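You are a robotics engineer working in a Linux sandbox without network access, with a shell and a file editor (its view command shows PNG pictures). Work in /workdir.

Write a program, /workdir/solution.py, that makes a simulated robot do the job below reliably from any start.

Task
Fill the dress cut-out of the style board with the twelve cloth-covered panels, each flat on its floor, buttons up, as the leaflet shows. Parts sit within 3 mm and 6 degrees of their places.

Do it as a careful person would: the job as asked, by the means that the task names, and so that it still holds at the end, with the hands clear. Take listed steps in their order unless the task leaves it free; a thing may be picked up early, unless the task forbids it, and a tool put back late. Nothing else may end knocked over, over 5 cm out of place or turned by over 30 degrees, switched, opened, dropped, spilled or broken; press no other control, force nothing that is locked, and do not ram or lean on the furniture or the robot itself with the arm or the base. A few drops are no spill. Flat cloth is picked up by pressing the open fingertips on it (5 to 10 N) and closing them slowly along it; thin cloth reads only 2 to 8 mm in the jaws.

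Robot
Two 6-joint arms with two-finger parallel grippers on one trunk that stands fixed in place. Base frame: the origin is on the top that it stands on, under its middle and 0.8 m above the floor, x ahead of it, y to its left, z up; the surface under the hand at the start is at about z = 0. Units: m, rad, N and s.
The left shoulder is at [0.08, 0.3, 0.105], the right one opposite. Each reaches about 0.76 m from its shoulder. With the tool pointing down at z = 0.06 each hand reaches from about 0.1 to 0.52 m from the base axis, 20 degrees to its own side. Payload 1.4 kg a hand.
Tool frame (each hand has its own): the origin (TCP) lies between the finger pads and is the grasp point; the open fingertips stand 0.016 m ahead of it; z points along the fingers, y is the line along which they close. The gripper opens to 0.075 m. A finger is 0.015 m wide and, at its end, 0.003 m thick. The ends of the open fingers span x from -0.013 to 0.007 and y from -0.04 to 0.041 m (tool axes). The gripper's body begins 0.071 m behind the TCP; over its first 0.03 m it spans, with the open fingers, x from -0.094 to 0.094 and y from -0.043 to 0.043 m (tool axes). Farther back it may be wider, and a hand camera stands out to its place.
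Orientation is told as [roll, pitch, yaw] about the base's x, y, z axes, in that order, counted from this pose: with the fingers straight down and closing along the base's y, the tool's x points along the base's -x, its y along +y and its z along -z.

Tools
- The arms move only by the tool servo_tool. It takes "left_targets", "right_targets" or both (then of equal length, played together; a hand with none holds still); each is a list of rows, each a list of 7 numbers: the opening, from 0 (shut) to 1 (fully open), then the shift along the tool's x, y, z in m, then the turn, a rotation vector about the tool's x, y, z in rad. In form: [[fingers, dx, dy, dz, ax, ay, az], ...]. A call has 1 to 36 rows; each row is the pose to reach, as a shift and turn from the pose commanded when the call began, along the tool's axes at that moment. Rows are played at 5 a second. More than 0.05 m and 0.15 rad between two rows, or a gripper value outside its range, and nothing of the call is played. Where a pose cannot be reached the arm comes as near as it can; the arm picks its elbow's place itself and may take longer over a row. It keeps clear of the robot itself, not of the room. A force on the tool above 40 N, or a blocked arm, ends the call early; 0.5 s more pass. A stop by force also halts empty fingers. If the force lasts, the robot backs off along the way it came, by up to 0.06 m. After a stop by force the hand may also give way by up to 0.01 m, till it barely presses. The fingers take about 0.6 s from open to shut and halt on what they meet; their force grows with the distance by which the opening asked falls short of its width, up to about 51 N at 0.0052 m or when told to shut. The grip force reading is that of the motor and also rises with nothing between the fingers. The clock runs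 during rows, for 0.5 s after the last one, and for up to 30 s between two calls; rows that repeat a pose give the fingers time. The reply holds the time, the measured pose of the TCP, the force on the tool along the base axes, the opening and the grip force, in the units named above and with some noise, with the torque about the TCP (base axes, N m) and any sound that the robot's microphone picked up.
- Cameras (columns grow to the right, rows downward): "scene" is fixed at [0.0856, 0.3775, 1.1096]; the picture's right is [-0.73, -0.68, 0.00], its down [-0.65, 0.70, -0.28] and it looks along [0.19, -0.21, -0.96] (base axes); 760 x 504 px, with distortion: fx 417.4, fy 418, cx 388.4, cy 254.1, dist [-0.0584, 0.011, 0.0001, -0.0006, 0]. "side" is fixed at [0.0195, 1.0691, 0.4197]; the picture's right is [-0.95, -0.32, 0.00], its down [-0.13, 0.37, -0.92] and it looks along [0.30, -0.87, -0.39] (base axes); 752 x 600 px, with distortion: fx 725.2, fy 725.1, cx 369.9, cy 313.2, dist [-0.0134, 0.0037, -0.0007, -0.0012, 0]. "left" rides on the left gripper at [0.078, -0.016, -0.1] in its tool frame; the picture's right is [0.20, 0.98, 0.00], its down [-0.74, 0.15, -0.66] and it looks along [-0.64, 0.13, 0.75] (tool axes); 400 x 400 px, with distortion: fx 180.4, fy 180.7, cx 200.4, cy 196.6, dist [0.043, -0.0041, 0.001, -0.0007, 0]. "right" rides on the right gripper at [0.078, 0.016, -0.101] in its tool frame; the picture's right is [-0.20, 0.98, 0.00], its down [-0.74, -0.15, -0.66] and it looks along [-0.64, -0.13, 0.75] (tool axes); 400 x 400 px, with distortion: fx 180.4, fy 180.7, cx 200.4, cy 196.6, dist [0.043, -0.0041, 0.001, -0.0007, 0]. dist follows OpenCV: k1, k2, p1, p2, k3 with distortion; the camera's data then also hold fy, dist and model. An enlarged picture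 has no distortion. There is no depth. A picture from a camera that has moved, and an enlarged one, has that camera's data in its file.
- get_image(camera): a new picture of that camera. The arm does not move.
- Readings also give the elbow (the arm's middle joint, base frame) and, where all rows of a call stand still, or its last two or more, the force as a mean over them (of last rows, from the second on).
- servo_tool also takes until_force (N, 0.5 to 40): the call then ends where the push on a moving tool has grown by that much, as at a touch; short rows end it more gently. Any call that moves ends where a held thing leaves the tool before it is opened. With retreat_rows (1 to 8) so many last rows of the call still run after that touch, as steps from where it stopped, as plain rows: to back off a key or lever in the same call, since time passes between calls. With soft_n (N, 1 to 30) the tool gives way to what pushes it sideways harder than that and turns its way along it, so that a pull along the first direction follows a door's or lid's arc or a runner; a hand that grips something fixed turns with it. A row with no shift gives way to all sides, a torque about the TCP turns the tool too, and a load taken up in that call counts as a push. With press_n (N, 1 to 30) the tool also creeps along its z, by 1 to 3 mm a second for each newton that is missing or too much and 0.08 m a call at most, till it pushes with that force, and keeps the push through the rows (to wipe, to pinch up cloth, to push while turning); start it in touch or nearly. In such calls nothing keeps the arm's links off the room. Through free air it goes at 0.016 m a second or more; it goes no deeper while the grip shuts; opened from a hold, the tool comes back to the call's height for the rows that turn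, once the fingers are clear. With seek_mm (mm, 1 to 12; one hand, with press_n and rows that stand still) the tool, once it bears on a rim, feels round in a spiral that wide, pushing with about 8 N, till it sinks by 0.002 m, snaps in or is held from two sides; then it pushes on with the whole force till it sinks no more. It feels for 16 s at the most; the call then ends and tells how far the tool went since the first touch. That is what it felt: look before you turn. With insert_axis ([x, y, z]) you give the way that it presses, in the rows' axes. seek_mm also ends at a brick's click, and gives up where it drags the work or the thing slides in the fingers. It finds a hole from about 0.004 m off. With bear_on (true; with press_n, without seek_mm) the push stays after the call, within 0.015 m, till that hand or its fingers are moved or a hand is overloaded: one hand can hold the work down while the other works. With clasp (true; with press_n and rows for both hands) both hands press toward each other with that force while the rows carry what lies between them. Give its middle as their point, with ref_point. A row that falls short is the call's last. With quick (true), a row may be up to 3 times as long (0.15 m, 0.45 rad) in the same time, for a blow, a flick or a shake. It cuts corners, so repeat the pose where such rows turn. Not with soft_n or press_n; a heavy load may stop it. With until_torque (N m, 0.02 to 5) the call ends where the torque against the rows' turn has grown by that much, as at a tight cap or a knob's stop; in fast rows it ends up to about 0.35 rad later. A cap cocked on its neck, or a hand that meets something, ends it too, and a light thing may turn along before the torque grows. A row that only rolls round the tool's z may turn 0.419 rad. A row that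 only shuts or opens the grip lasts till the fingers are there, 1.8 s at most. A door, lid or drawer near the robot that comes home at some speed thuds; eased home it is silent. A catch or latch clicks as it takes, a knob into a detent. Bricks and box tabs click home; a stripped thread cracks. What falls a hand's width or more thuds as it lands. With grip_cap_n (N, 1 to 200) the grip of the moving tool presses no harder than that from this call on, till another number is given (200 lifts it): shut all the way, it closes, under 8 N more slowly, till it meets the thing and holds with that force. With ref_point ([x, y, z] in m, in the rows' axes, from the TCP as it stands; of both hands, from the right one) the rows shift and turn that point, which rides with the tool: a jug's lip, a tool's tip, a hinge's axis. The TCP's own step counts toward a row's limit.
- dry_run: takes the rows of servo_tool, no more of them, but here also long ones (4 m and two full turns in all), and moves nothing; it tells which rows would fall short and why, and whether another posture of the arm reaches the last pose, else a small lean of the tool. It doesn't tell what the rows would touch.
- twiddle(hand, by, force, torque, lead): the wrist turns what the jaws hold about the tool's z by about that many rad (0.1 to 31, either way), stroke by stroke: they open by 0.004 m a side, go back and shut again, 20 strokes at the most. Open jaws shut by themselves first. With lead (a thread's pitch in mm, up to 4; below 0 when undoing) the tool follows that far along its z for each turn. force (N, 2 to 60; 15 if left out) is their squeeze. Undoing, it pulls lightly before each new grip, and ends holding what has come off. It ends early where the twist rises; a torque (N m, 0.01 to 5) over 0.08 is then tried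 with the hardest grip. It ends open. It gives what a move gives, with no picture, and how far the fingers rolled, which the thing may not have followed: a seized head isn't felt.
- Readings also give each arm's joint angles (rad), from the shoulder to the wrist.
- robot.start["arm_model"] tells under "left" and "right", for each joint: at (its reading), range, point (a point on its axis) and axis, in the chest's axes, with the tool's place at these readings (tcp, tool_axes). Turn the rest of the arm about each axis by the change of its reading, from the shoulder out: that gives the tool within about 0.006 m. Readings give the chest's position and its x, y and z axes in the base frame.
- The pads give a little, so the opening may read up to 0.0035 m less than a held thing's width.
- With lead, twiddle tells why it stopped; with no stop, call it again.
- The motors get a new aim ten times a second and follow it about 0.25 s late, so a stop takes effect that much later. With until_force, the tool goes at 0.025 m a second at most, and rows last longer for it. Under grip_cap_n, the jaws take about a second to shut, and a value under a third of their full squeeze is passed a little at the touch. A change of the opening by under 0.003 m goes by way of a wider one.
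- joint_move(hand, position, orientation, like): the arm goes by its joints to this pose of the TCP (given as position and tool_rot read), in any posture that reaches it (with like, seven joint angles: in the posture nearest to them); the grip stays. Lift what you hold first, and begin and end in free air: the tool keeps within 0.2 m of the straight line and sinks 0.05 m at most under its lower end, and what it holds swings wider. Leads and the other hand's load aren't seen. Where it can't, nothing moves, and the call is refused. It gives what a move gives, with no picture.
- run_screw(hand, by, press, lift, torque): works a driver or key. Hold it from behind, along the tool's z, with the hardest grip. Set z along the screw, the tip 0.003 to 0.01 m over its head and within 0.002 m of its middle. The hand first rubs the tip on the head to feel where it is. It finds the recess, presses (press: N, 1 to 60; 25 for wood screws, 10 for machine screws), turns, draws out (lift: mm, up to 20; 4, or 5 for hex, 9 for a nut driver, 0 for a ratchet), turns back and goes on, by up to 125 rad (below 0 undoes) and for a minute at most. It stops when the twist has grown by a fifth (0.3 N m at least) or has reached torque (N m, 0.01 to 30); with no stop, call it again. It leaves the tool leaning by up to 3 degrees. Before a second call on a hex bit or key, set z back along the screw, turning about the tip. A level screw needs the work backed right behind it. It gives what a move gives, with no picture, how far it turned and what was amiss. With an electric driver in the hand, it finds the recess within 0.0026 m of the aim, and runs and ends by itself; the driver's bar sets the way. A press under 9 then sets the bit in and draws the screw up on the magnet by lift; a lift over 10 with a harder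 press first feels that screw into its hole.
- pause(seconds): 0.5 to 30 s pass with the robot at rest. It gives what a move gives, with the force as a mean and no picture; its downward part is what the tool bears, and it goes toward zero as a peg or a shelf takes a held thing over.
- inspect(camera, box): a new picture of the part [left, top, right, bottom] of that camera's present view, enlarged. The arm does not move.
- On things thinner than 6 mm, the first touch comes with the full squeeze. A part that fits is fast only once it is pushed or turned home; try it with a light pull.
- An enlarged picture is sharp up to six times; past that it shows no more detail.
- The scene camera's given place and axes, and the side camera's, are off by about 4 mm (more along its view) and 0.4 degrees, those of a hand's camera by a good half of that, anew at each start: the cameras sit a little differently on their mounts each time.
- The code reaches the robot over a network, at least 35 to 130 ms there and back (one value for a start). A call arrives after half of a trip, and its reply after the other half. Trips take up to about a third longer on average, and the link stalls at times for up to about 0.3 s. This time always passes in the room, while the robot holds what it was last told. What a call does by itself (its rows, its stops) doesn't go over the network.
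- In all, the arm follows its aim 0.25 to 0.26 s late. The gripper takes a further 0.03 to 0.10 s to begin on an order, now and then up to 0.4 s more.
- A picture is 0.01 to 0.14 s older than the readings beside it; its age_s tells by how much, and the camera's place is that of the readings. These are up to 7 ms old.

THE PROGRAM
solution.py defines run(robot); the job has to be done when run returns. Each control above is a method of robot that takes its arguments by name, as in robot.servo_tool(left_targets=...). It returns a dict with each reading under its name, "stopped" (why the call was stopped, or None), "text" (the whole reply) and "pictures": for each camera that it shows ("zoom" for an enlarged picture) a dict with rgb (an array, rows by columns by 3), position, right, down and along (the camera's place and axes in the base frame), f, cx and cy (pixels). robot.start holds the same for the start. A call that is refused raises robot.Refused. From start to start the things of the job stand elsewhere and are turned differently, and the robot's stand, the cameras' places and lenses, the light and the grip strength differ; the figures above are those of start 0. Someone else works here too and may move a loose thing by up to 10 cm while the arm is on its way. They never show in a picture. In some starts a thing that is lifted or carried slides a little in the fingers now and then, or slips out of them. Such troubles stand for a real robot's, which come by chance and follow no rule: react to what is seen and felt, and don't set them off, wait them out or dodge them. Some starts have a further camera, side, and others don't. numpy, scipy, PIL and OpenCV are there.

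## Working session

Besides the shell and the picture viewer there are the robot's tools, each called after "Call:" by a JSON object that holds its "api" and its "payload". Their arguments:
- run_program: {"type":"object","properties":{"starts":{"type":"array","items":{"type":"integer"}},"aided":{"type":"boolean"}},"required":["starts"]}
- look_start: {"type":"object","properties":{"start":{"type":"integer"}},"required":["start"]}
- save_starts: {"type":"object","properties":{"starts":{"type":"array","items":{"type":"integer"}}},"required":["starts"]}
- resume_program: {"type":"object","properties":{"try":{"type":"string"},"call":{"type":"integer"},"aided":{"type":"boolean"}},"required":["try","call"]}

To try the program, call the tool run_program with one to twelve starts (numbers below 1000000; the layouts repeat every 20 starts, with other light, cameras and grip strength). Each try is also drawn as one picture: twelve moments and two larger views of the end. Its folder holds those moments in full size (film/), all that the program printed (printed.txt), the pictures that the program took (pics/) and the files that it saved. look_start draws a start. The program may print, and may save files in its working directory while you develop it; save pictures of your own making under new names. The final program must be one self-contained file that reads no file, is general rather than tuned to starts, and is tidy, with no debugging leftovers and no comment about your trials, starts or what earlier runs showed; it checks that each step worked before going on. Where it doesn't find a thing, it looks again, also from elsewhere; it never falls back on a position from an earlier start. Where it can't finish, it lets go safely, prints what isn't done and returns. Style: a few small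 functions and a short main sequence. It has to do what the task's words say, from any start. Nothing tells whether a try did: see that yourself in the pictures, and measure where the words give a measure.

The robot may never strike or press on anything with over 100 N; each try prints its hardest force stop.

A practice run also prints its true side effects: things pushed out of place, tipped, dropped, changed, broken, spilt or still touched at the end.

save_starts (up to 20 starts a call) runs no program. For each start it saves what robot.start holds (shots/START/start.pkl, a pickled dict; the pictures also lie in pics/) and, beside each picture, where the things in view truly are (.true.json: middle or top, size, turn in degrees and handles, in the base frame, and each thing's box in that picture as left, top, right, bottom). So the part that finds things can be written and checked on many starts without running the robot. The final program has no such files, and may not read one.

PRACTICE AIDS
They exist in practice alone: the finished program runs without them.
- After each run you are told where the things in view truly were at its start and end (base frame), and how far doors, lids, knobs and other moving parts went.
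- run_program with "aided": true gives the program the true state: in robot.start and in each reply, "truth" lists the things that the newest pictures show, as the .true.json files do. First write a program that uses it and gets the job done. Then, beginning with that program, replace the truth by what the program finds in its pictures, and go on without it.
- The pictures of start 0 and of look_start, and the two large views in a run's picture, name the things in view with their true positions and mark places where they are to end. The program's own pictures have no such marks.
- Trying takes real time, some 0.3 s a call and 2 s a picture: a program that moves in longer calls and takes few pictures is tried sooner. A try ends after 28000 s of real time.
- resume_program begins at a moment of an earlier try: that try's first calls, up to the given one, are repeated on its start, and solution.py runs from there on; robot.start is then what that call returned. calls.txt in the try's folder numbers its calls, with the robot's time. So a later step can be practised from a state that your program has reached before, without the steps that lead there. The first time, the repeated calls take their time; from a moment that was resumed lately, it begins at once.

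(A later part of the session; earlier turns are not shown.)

Call:
{"api": "run_program", "payload": {"starts": [71240,83561,92382,14703,25924,36145,47366,58587,69808,70029]}}

```text
start 71240: the program ran to its end; ended at 789 s after 330 calls; force stops 0; side effects: none; picture: runs/033_start71240/film.png
truly, at the start (base frame, m): dress style board middle [0.332, 0.21, 0.011], turned -90.0 degrees; pink bodice panel middle [0.426, 0.008, 0.024], turned -84.0 degrees; yellow bodice panel middle [0.174, 0.598, 0.015], turned -106.0 degrees; green sleeve panel middle [0.468, -0.25, 0.015], turned -177.0 degrees; blue sleeve panel middle [0.358, 0.414, 0.024], turned 96.0 degrees; purple waistband panel middle [0.279, 0.401, 0.024], turned -51.0 degrees; orange peplum panel middle [0.43, -0.078, 0.024], turned -10.0 degrees; teal peplum panel middle [0.365, 0.591, 0.015], turned -37.0 degrees; blue gore panel middle [0.23, -0.082, 0.024], turned -100.0 degrees; red gore panel middle [0.325, 0.01, 0.024], turned -78.0 degrees; green gore panel middle [0.439, 0.406, 0.024], turned -85.0 degrees; yellow flounce panel middle [0.424, 0.498, 0.024], turned -5.0 degrees; pink flounce panel middle [0.228, 0.006, 0.024], turned 174.0 degrees; yellow tailor chalk middle [0.326, -0.312, 0.004], turned -70.0 degrees; pattern weight middle [0.33, -0.43, 0.02], turned -90.0 degrees; first panel board middle [0.332, 0.457, 0.007], turned -90.0 degrees
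truly, at the end (base frame, m): dress style board middle [0.332, 0.21, 0.011], turned -90.0 degrees; pink bodice panel middle [0.423, 0.236, 0.029], turned -90.0 degrees; yellow bodice panel middle [0.423, 0.185, 0.029], turned -90.0 degrees; green sleeve panel middle [0.432, 0.285, 0.029], turned -90.0 degrees; blue sleeve panel middle [0.433, 0.136, 0.029], turned -90.0 degrees; purple waistband panel middle [0.365, 0.21, 0.029], turned -89.0 degrees; orange peplum panel middle [0.333, 0.244, 0.029], turned -90.0 degrees; teal peplum panel middle [0.333, 0.177, 0.029], turned -90.0 degrees; blue gore panel middle [0.277, 0.249, 0.029], turned -90.0 degrees; red gore panel middle [0.278, 0.211, 0.029], turned -90.0 degrees; green gore panel middle [0.278, 0.172, 0.029], turned -90.0 degrees; yellow flounce panel middle [0.218, 0.258, 0.029], turned -90.0 degrees; pink flounce panel middle [0.218, 0.164, 0.029], turned -90.0 degrees; pattern weight middle [0.33, -0.43, 0.02], turned -90.0 degrees; yellow tailor chalk middle [0.326, -0.312, 0.004], turned -70.0 degrees; green tape measure middle [0.206, -0.36, 0.002], its own corners [[0.167, -0.297, 0.0], [0.221, -0.268, 0.0], [0.203, -0.273, 0.0], [0.149, -0.303, 0.0]], 97% lying open
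red gore: it needs another grasp where it lies now
All twelve panels sit in the cut-out.

start 83561: the program ran to its end; ended at 773 s after 335 calls; force stops 0; side effects: none; picture: runs/033_start83561/film.png
truly, at the start (base frame, m): dress style board middle [0.332, 0.16, 0.011], turned -90.0 degrees; pink bodice panel middle [0.426, -0.042, 0.024], turned -84.0 degrees; yellow bodice panel middle [0.24, 0.36, 0.024], turned -98.0 degrees; green sleeve panel middle [0.329, -0.125, 0.024], turned -55.0 degrees; blue sleeve panel middle [0.333, 0.447, 0.024], turned -115.0 degrees; purple waistband panel middle [0.328, 0.356, 0.024], turned -96.0 degrees; orange peplum panel middle [0.43, -0.128, 0.024], turned -10.0 degrees; teal peplum panel middle [0.34, 0.54, 0.015], turned 79.0 degrees; blue gore panel middle [0.23, -0.132, 0.024], turned -100.0 degrees; red gore panel middle [0.134, -0.144, 0.015], turned 6.0 degrees; green gore panel middle [0.439, 0.356, 0.024], turned -85.0 degrees; yellow flounce panel middle [0.424, 0.448, 0.024], turned -5.0 degrees; pink flounce panel middle [0.228, -0.044, 0.024], turned 174.0 degrees; yellow tailor chalk middle [0.326, -0.362, 0.004], turned -70.0 degrees; first panel board middle [0.332, 0.407, 0.007], turned -90.0 degrees; pattern weight middle [0.33, -0.48, 0.02], turned -90.0 degrees
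truly, at the end (base frame, m): dress style board middle [0.332, 0.16, 0.011], turned -90.0 degrees; pink bodice panel middle [0.424, 0.186, 0.029], turned -90.0 degrees; yellow bodice panel middle [0.423, 0.135, 0.029], turned -90.0 degrees; green sleeve panel middle [0.433, 0.235, 0.029], turned -90.0 degrees; blue sleeve panel middle [0.434, 0.085, 0.029], turned -90.0 degrees; purple waistband panel middle [0.366, 0.161, 0.029], turned -90.0 degrees; orange peplum panel middle [0.333, 0.195, 0.029], turned -90.0 degrees; teal peplum panel middle [0.333, 0.127, 0.029], turned -90.0 degrees; blue gore panel middle [0.276, 0.198, 0.029], turned -90.0 degrees; red gore panel middle [0.277, 0.16, 0.029], turned -90.0 degrees; green gore panel middle [0.277, 0.122, 0.029], turned -90.0 degrees; yellow flounce panel middle [0.218, 0.208, 0.029], turned -90.0 degrees; pink flounce panel middle [0.219, 0.112, 0.029], turned -89.0 degrees; yellow tailor chalk middle [0.326, -0.362, 0.004], turned -70.0 degrees; pattern weight middle [0.33, -0.48, 0.02], turned -90.0 degrees; green tape measure middle [0.206, -0.41, 0.002], its own corners [[0.167, -0.347, 0.0], [0.221, -0.318, 0.0], [0.203, -0.323, 0.0], [0.149, -0.353, 0.0]], 97% lying open
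All twelve panels sit in the cut-out.

start 92382: the program ran to its end; ended at 860 s after 355 calls; force stops 0; side effects: none; picture: runs/033_start92382/film.png
truly, at the start (base frame, m): dress style board middle [0.382, 0.11, 0.011], turned -90.0 degrees; pink bodice panel middle [0.476, -0.092, 0.024], turned -84.0 degrees; yellow bodice panel middle [0.29, 0.31, 0.024], turned -98.0 degrees; green sleeve panel middle [0.379, -0.175, 0.024], turned -55.0 degrees; blue sleeve panel middle [0.333, 0.484, 0.015], turned -124.0 degrees; purple waistband panel middle [0.674, 0.417, 0.015], turned 37.0 degrees; orange peplum panel middle [0.44, -0.31, 0.015], turned 137.0 degrees; teal peplum panel middle [0.276, 0.396, 0.024], turned -165.0 degrees; blue gore panel middle [0.28, -0.182, 0.024], turned -100.0 degrees; red gore panel middle [0.375, -0.09, 0.024], turned -78.0 degrees; green gore panel middle [0.489, 0.306, 0.024], turned -85.0 degrees; yellow flounce panel middle [0.474, 0.398, 0.024], turned -5.0 degrees; pink flounce panel middle [0.278, -0.094, 0.024], turned 174.0 degrees; first panel board middle [0.382, 0.357, 0.007], turned -90.0 degrees; yellow tailor chalk middle [0.376, -0.412, 0.004], turned -70.0 degrees; second panel board middle [0.382, -0.137, 0.007], turned -90.0 degrees
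truly, at the end (base frame, m): dress style board middle [0.382, 0.11, 0.011], turned -90.0 degrees; pink bodice panel middle [0.473, 0.136, 0.029], turned -90.0 degrees; yellow bodice panel middle [0.474, 0.085, 0.029], turned -90.0 degrees; green sleeve panel middle [0.483, 0.186, 0.029], turned -90.0 degrees; blue sleeve panel middle [0.484, 0.036, 0.029], turned -90.0 degrees; purple waistband panel middle [0.416, 0.11, 0.029], turned -90.0 degrees; orange peplum panel middle [0.383, 0.144, 0.029], turned -90.0 degrees; teal peplum panel middle [0.383, 0.076, 0.029], turned -90.0 degrees; blue gore panel middle [0.327, 0.148, 0.029], turned -90.0 degrees; red gore panel middle [0.327, 0.11, 0.029], turned -90.0 degrees; green gore panel middle [0.328, 0.072, 0.029], turned -90.0 degrees; yellow flounce panel middle [0.268, 0.158, 0.029], turned -90.0 degrees; pink flounce panel middle [0.269, 0.062, 0.029], turned -90.0 degrees; yellow tailor chalk middle [0.376, -0.412, 0.004], turned -70.0 degrees; green tape measure middle [0.256, -0.46, 0.002], its own corners [[0.217, -0.397, 0.0], [0.271, -0.368, 0.0], [0.253, -0.373, 0.0], [0.199, -0.403, 0.0]], 97% lying open; pattern weight middle [0.38, -0.53, 0.02], turned -90.0 degrees
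purple waistband: it doesn't show between the fingers
purple waistband: it needs another grasp where it lies now
All twelve panels sit in the cut-out.

start 14703: the program ran to its end; ended at 813 s after 343 calls; force stops 0; side effects: none; picture: runs/033_start14703/film.png
truly, at the start (base frame, m): dress style board middle [0.332, 0.21, 0.011], turned -90.0 degrees; pink bodice panel middle [0.426, 0.008, 0.024], turned -84.0 degrees; yellow bodice panel middle [0.272, 0.394, 0.024], turned 93.0 degrees; green sleeve panel middle [0.402, -0.209, 0.015], turned -179.0 degrees; blue sleeve panel middle [0.425, 0.59, 0.015], turned -157.0 degrees; purple waistband panel middle [0.238, 0.527, 0.024], turned -10.0 degrees; orange peplum panel middle [0.619, -0.173, 0.015], turned -126.0 degrees; teal peplum panel middle [0.442, 0.412, 0.024], turned 23.0 degrees; blue gore panel middle [0.23, -0.082, 0.024], turned -100.0 degrees; red gore panel middle [0.322, -0.084, 0.024], turned -174.0 degrees; green gore panel middle [0.253, 0.584, 0.015], turned -89.0 degrees; yellow flounce panel middle [0.424, 0.498, 0.024], turned -5.0 degrees; pink flounce panel middle [0.228, 0.006, 0.024], turned 174.0 degrees; yellow tailor chalk middle [0.326, -0.312, 0.004], turned -70.0 degrees; pattern weight middle [0.33, -0.43, 0.02], turned -90.0 degrees; first panel board middle [0.332, 0.457, 0.007], turned -90.0 degrees
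truly, at the end (base frame, m): dress style board middle [0.332, 0.21, 0.011], turned -90.0 degrees; pink bodice panel middle [0.424, 0.236, 0.029], turned -90.0 degrees; yellow bodice panel middle [0.424, 0.185, 0.029], turned -90.0 degrees; green sleeve panel middle [0.433, 0.286, 0.029], turned -90.0 degrees; blue sleeve panel middle [0.434, 0.135, 0.029], turned -90.0 degrees; purple waistband panel middle [0.367, 0.21, 0.029], turned -90.0 degrees; orange peplum panel middle [0.333, 0.244, 0.029], turned -90.0 degrees; teal peplum panel middle [0.333, 0.176, 0.029], turned -91.0 degrees; blue gore panel middle [0.278, 0.249, 0.029], turned -90.0 degrees; red gore panel middle [0.277, 0.21, 0.029], turned -90.0 degrees; green gore panel middle [0.277, 0.171, 0.029], turned -90.0 degrees; yellow flounce panel middle [0.218, 0.258, 0.029], turned -90.0 degrees; pink flounce panel middle [0.219, 0.162, 0.029], turned -90.0 degrees; pattern weight middle [0.33, -0.43, 0.02], turned -90.0 degrees; yellow tailor chalk middle [0.326, -0.312, 0.004], turned -70.0 degrees; green tape measure middle [0.206, -0.36, 0.002], its own corners [[0.167, -0.297, 0.0], [0.221, -0.268, 0.0], [0.203, -0.273, 0.0], [0.149, -0.303, 0.0]], 97% lying open
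All twelve panels sit in the cut-out.

start 25924: the program ran to its end; ended at 807 s after 332 calls; force stops 0; side effects: none; picture: runs/033_start25924/film.png
truly, at the start (base frame, m): dress style board middle [0.332, 0.11, 0.011], turned -90.0 degrees; pink bodice panel middle [0.426, -0.092, 0.024], turned -84.0 degrees; yellow bodice panel middle [0.24, 0.31, 0.024], turned -98.0 degrees; green sleeve panel middle [0.288, -0.191, 0.024], turned -27.0 degrees; blue sleeve panel middle [0.333, 0.397, 0.024], turned -115.0 degrees; purple waistband panel middle [0.34, 0.307, 0.024], turned -10.0 degrees; orange peplum panel middle [0.43, -0.178, 0.024], turned -10.0 degrees; teal peplum panel middle [0.246, 0.422, 0.024], turned 3.0 degrees; blue gore panel middle [0.5, -0.287, 0.015], turned -155.0 degrees; red gore panel middle [0.325, -0.09, 0.024], turned -78.0 degrees; green gore panel middle [0.455, 0.325, 0.024], turned -90.0 degrees; yellow flounce panel middle [0.424, 0.398, 0.024], turned -5.0 degrees; pink flounce panel middle [0.228, -0.094, 0.024], turned 174.0 degrees; first panel board middle [0.332, 0.357, 0.007], turned -90.0 degrees; yellow tailor chalk middle [0.326, -0.412, 0.004], turned -70.0 degrees; second panel board middle [0.332, -0.137, 0.007], turned -90.0 degrees
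truly, at the end (base frame, m): dress style board middle [0.332, 0.11, 0.011], turned -90.0 degrees; pink bodice panel middle [0.424, 0.136, 0.029], turned -90.0 degrees; yellow bodice panel middle [0.423, 0.085, 0.029], turned -90.0 degrees; green sleeve panel middle [0.433, 0.185, 0.029], turned -90.0 degrees; blue sleeve panel middle [0.434, 0.035, 0.029], turned -90.0 degrees; purple waistband panel middle [0.366, 0.11, 0.029], turned -90.0 degrees; orange peplum panel middle [0.333, 0.143, 0.029], turned -91.0 degrees; teal peplum panel middle [0.333, 0.077, 0.029], turned -90.0 degrees; blue gore panel middle [0.277, 0.147, 0.029], turned -90.0 degrees; red gore panel middle [0.277, 0.109, 0.029], turned -90.0 degrees; green gore panel middle [0.278, 0.072, 0.029], turned -90.0 degrees; yellow flounce panel middle [0.218, 0.158, 0.029], turned -90.0 degrees; pink flounce panel middle [0.219, 0.063, 0.029], turned -90.0 degrees; yellow tailor chalk middle [0.326, -0.412, 0.004], turned -70.0 degrees; green tape measure middle [0.206, -0.46, 0.002], its own corners [[0.167, -0.397, 0.0], [0.221, -0.368, 0.0], [0.203, -0.373, 0.0], [0.149, -0.403, 0.0]], 97% lying open; pattern weight middle [0.33, -0.53, 0.02], turned -90.0 degrees
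All twelve panels sit in the cut-out.

start 36145: the program ran to its end; ended at 755 s after 317 calls; force stops 0; side effects: none; picture: runs/033_start36145/film.png
truly, at the start (base frame, m): dress style board middle [0.332, 0.21, 0.011], turned -90.0 degrees; pink bodice panel middle [0.426, 0.008, 0.024], turned -84.0 degrees; yellow bodice panel middle [0.24, 0.41, 0.024], turned -98.0 degrees; green sleeve panel middle [0.404, -0.075, 0.024], turned 6.0 degrees; blue sleeve panel middle [0.417, 0.591, 0.015], turned -95.0 degrees; purple waistband panel middle [0.327, 0.59, 0.015], turned -60.0 degrees; orange peplum panel middle [0.372, -0.208, 0.015], turned 173.0 degrees; teal peplum panel middle [0.203, 0.59, 0.015], turned 159.0 degrees; blue gore panel middle [0.23, -0.082, 0.024], turned -100.0 degrees; red gore panel middle [0.325, 0.01, 0.024], turned -78.0 degrees; green gore panel middle [0.439, 0.406, 0.024], turned -85.0 degrees; yellow flounce panel middle [0.424, 0.498, 0.024], turned -5.0 degrees; pink flounce panel middle [0.228, 0.006, 0.024], turned 174.0 degrees; yellow tailor chalk middle [0.326, -0.312, 0.004], turned -70.0 degrees; first panel board middle [0.332, 0.457, 0.007], turned -90.0 degrees; pattern weight middle [0.33, -0.43, 0.02], turned -90.0 degrees
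truly, at the end (base frame, m): dress style board middle [0.332, 0.21, 0.011], turned -90.0 degrees; pink bodice panel middle [0.424, 0.236, 0.029], turned -90.0 degrees; yellow bodice panel middle [0.424, 0.185, 0.029], turned -90.0 degrees; green sleeve panel middle [0.434, 0.285, 0.029], turned -90.0 degrees; blue sleeve panel middle [0.433, 0.135, 0.029], turned -90.0 degrees; purple waistband panel middle [0.366, 0.211, 0.029], turned -90.0 degrees; orange peplum panel middle [0.332, 0.244, 0.029], turned -90.0 degrees; teal peplum panel middle [0.332, 0.177, 0.029], turned -90.0 degrees; blue gore panel middle [0.277, 0.248, 0.029], turned -90.0 degrees; red gore panel middle [0.278, 0.209, 0.029], turned -90.0 degrees; green gore panel middle [0.277, 0.172, 0.029], turned -90.0 degrees; yellow flounce panel middle [0.218, 0.257, 0.029], turned -90.0 degrees; pink flounce panel middle [0.218, 0.162, 0.029], turned -90.0 degrees; pattern weight middle [0.33, -0.43, 0.02], turned -90.0 degrees; yellow tailor chalk middle [0.326, -0.312, 0.004], turned -70.0 degrees; green tape measure middle [0.206, -0.36, 0.002], its own corners [[0.167, -0.297, 0.0], [0.221, -0.268, 0.0], [0.203, -0.273, 0.0], [0.149, -0.303, 0.0]], 97% lying open
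All twelve panels sit in the cut-out.

start 47366: the program ran to its end; ended at 776 s after 331 calls; force stops 0; side effects: none; picture: runs/033_start47366/film.png
truly, at the start (base frame, m): dress style board middle [0.382, 0.16, 0.011], turned -90.0 degrees; pink bodice panel middle [0.465, -0.042, 0.024], turned -84.0 degrees; yellow bodice panel middle [0.29, 0.36, 0.024], turned -98.0 degrees; green sleeve panel middle [0.412, -0.136, 0.024], turned -82.0 degrees; blue sleeve panel middle [0.479, 0.451, 0.024], turned 63.0 degrees; purple waistband panel middle [0.183, 0.46, 0.015], turned -36.0 degrees; orange peplum panel middle [0.509, -0.22, 0.015], turned 158.0 degrees; teal peplum panel middle [0.316, 0.455, 0.024], turned -29.0 degrees; blue gore panel middle [0.27, -0.133, 0.024], turned -100.0 degrees; red gore panel middle [0.365, -0.04, 0.024], turned -78.0 degrees; green gore panel middle [0.459, 0.342, 0.024], turned 80.0 degrees; yellow flounce panel middle [0.336, 0.555, 0.015], turned -72.0 degrees; pink flounce panel middle [0.267, -0.045, 0.024], turned 174.0 degrees; yellow tailor chalk middle [0.376, -0.362, 0.004], turned -70.0 degrees; first panel board middle [0.382, 0.407, 0.007], turned -90.0 degrees; pattern weight middle [0.38, -0.48, 0.02], turned -90.0 degrees
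truly, at the end (base frame, m): dress style board middle [0.382, 0.16, 0.011], turned -90.0 degrees; pink bodice panel middle [0.473, 0.186, 0.029], turned -90.0 degrees; yellow bodice panel middle [0.474, 0.135, 0.029], turned -90.0 degrees; green sleeve panel middle [0.483, 0.236, 0.029], turned -90.0 degrees; blue sleeve panel middle [0.484, 0.084, 0.029], turned -90.0 degrees; purple waistband panel middle [0.417, 0.16, 0.029], turned -89.0 degrees; orange peplum panel middle [0.383, 0.194, 0.029], turned -90.0 degrees; teal peplum panel middle [0.383, 0.127, 0.029], turned -90.0 degrees; blue gore panel middle [0.328, 0.198, 0.029], turned -89.0 degrees; red gore panel middle [0.328, 0.16, 0.029], turned -90.0 degrees; green gore panel middle [0.327, 0.122, 0.029], turned -90.0 degrees; yellow flounce panel middle [0.268, 0.208, 0.029], turned -89.0 degrees; pink flounce panel middle [0.269, 0.112, 0.029], turned -90.0 degrees; green tape measure middle [0.256, -0.41, 0.002], its own corners [[0.217, -0.347, 0.0], [0.271, -0.318, 0.0], [0.253, -0.323, 0.0], [0.199, -0.353, 0.0]], 97% lying open; yellow tailor chalk middle [0.376, -0.362, 0.004], turned -70.0 degrees; pattern weight middle [0.38, -0.48, 0.02], turned -90.0 degrees
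blue sleeve: it needs another grasp where it lies now
All twelve panels sit in the cut-out.

start 58587: the program ran to its end; ended at 810 s after 339 calls; force stops 0; side effects: none; picture: runs/033_start58587/film.png
truly, at the start (base frame, m): dress style board middle [0.382, 0.21, 0.011], turned -90.0 degrees; pink bodice panel middle [0.476, 0.008, 0.024], turned -84.0 degrees; yellow bodice panel middle [0.29, 0.41, 0.024], turned -98.0 degrees; green sleeve panel middle [0.379, -0.075, 0.024], turned -55.0 degrees; blue sleeve panel middle [0.493, 0.59, 0.015], turned 109.0 degrees; purple waistband panel middle [0.18, 0.511, 0.015], turned 170.0 degrees; orange peplum panel middle [0.598, -0.192, 0.015], turned -146.0 degrees; teal peplum panel middle [0.276, 0.496, 0.024], turned -165.0 degrees; blue gore panel middle [0.28, -0.082, 0.024], turned -100.0 degrees; red gore panel middle [0.494, -0.076, 0.024], turned -85.0 degrees; green gore panel middle [0.489, 0.406, 0.024], turned -85.0 degrees; yellow flounce panel middle [0.474, 0.498, 0.024], turned -5.0 degrees; pink flounce panel middle [0.278, 0.006, 0.024], turned 174.0 degrees; yellow tailor chalk middle [0.376, -0.312, 0.004], turned -70.0 degrees; first panel board middle [0.382, 0.457, 0.007], turned -90.0 degrees; pattern weight middle [0.38, -0.43, 0.02], turned -90.0 degrees
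truly, at the end (base frame, m): dress style board middle [0.382, 0.21, 0.011], turned -90.0 degrees; pink bodice panel middle [0.474, 0.236, 0.029], turned -90.0 degrees; yellow bodice panel middle [0.473, 0.184, 0.029], turned -90.0 degrees; green sleeve panel middle [0.484, 0.285, 0.029], turned -90.0 degrees; blue sleeve panel middle [0.483, 0.134, 0.029], turned -90.0 degrees; purple waistband panel middle [0.416, 0.209, 0.029], turned -90.0 degrees; orange peplum panel middle [0.382, 0.244, 0.029], turned -90.0 degrees; teal peplum panel middle [0.383, 0.177, 0.029], turned -90.0 degrees; blue gore panel middle [0.327, 0.249, 0.029], turned -90.0 degrees; red gore panel middle [0.327, 0.211, 0.029], turned -90.0 degrees; green gore panel middle [0.327, 0.171, 0.029], turned -90.0 degrees; yellow flounce panel middle [0.267, 0.258, 0.029], turned -90.0 degrees; pink flounce panel middle [0.268, 0.162, 0.029], turned -90.0 degrees; pattern weight middle [0.38, -0.43, 0.02], turned -90.0 degrees; green tape measure middle [0.256, -0.36, 0.002], its own corners [[0.217, -0.297, 0.0], [0.271, -0.268, 0.0], [0.253, -0.273, 0.0], [0.199, -0.303, 0.0]], 97% lying open; yellow tailor chalk middle [0.376, -0.312, 0.004], turned -70.0 degrees
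All twelve panels sit in the cut-out.

start 69808: the program ran to its end; ended at 939 s after 377 calls; force stops 0; side effects: none; picture: runs/033_start69808/film.png
truly, at the start (base frame, m): dress style board middle [0.382, 0.11, 0.011], turned -90.0 degrees; pink bodice panel middle [0.496, -0.162, 0.024], turned 120.0 degrees; yellow bodice panel middle [0.274, 0.312, 0.024], turned 71.0 degrees; green sleeve panel middle [0.366, -0.192, 0.024], turned -85.0 degrees; blue sleeve panel middle [0.383, 0.397, 0.024], turned -115.0 degrees; purple waistband panel middle [0.648, 0.411, 0.015], turned -109.0 degrees; orange peplum panel middle [0.459, -0.273, 0.015], turned 100.0 degrees; teal peplum panel middle [0.276, 0.396, 0.024], turned -165.0 degrees; blue gore panel middle [0.28, -0.182, 0.024], turned -100.0 degrees; red gore panel middle [0.375, -0.09, 0.024], turned -78.0 degrees; green gore panel middle [0.476, 0.378, 0.024], turned 138.0 degrees; yellow flounce panel middle [0.436, 0.496, 0.016], turned 18.0 degrees; pink flounce panel middle [0.278, -0.094, 0.024], turned 174.0 degrees; first panel board middle [0.382, 0.357, 0.007], turned -90.0 degrees; yellow tailor chalk middle [0.376, -0.412, 0.004], turned -70.0 degrees; second panel board middle [0.382, -0.137, 0.007], turned -90.0 degrees
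truly, at the end (base frame, m): dress style board middle [0.382, 0.11, 0.011], turned -90.0 degrees; pink bodice panel middle [0.473, 0.136, 0.029], turned -90.0 degrees; yellow bodice panel middle [0.473, 0.085, 0.029], turned -90.0 degrees; green sleeve panel middle [0.483, 0.185, 0.029], turned -90.0 degrees; blue sleeve panel middle [0.484, 0.035, 0.029], turned -90.0 degrees; purple waistband panel middle [0.416, 0.11, 0.029], turned -89.0 degrees; orange peplum panel middle [0.383, 0.144, 0.029], turned -90.0 degrees; teal peplum panel middle [0.382, 0.076, 0.029], turned -90.0 degrees; blue gore panel middle [0.327, 0.148, 0.029], turned -91.0 degrees; red gore panel middle [0.327, 0.11, 0.029], turned -90.0 degrees; green gore panel middle [0.328, 0.072, 0.029], turned -90.0 degrees; yellow flounce panel middle [0.268, 0.158, 0.029], turned -90.0 degrees; pink flounce panel middle [0.268, 0.063, 0.029], turned -90.0 degrees; yellow tailor chalk middle [0.376, -0.412, 0.004], turned -70.0 degrees; green tape measure middle [0.256, -0.46, 0.002], its own corners [[0.217, -0.397, 0.0], [0.271, -0.368, 0.0], [0.253, -0.373, 0.0], [0.199, -0.403, 0.0]], 97% lying open; pattern weight middle [0.38, -0.53, 0.02], turned -90.0 degrees
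green sleeve: it doesn't show between the fingers
green sleeve: it needs another grasp where it lies now
All twelve panels sit in the cut-out.

start 70029: the program ran to its end; ended at 848 s after 363 calls; force stops 0; side effects: none; picture: runs/033_start70029/film.png
truly, at the start (base frame, m): dress style board middle [0.382, 0.21, 0.011], turned -90.0 degrees; pink bodice panel middle [0.558, -0.219, 0.015], turned -61.0 degrees; yellow bodice panel middle [0.333, 0.599, 0.015], turned -57.0 degrees; green sleeve panel middle [0.381, -0.07, 0.024], turned -110.0 degrees; blue sleeve panel middle [0.383, 0.497, 0.024], turned -115.0 degrees; purple waistband panel middle [0.668, 0.553, 0.015], turned -79.0 degrees; orange peplum panel middle [0.424, -0.186, 0.015], turned -82.0 degrees; teal peplum panel middle [0.264, 0.417, 0.024], turned 146.0 degrees; blue gore panel middle [0.27, -0.081, 0.024], turned -100.0 degrees; red gore panel middle [0.474, 0.016, 0.024], turned 136.0 degrees; green gore panel middle [0.489, 0.406, 0.024], turned -85.0 degrees; yellow flounce panel middle [0.474, 0.498, 0.024], turned -5.0 degrees; pink flounce panel middle [0.269, 0.007, 0.024], turned 174.0 degrees; yellow tailor chalk middle [0.376, -0.312, 0.004], turned -70.0 degrees; pattern weight middle [0.38, -0.43, 0.02], turned -90.0 degrees; first panel board middle [0.382, 0.457, 0.007], turned -90.0 degrees
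truly, at the end (base frame, m): dress style board middle [0.382, 0.21, 0.011], turned -90.0 degrees; pink bodice panel middle [0.474, 0.236, 0.029], turned -90.0 degrees; yellow bodice panel middle [0.474, 0.185, 0.029], turned -90.0 degrees; green sleeve panel middle [0.484, 0.285, 0.029], turned -90.0 degrees; blue sleeve panel middle [0.484, 0.135, 0.029], turned -90.0 degrees; purple waistband panel middle [0.417, 0.21, 0.029], turned -89.0 degrees; orange peplum panel middle [0.383, 0.244, 0.029], turned -90.0 degrees; teal peplum panel middle [0.383, 0.176, 0.029], turned -90.0 degrees; blue gore panel middle [0.328, 0.248, 0.029], turned -90.0 degrees; red gore panel middle [0.328, 0.21, 0.029], turned -90.0 degrees; green gore panel middle [0.328, 0.172, 0.029], turned -90.0 degrees; yellow flounce panel middle [0.269, 0.257, 0.029], turned -90.0 degrees; pink flounce panel middle [0.269, 0.163, 0.029], turned -90.0 degrees; pattern weight middle [0.38, -0.43, 0.02], turned -90.0 degrees; green tape measure middle [0.256, -0.36, 0.002], its own corners [[0.217, -0.297, 0.0], [0.271, -0.268, 0.0], [0.253, -0.273, 0.0], [0.199, -0.303, 0.0]], 97% lying open; yellow tailor chalk middle [0.376, -0.312, 0.004], turned -70.0 degrees
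purple waistband: it needs another grasp where it lies now
orange peplum: it needs another grasp where it lies now
All twelve panels sit in the cut-out.
```

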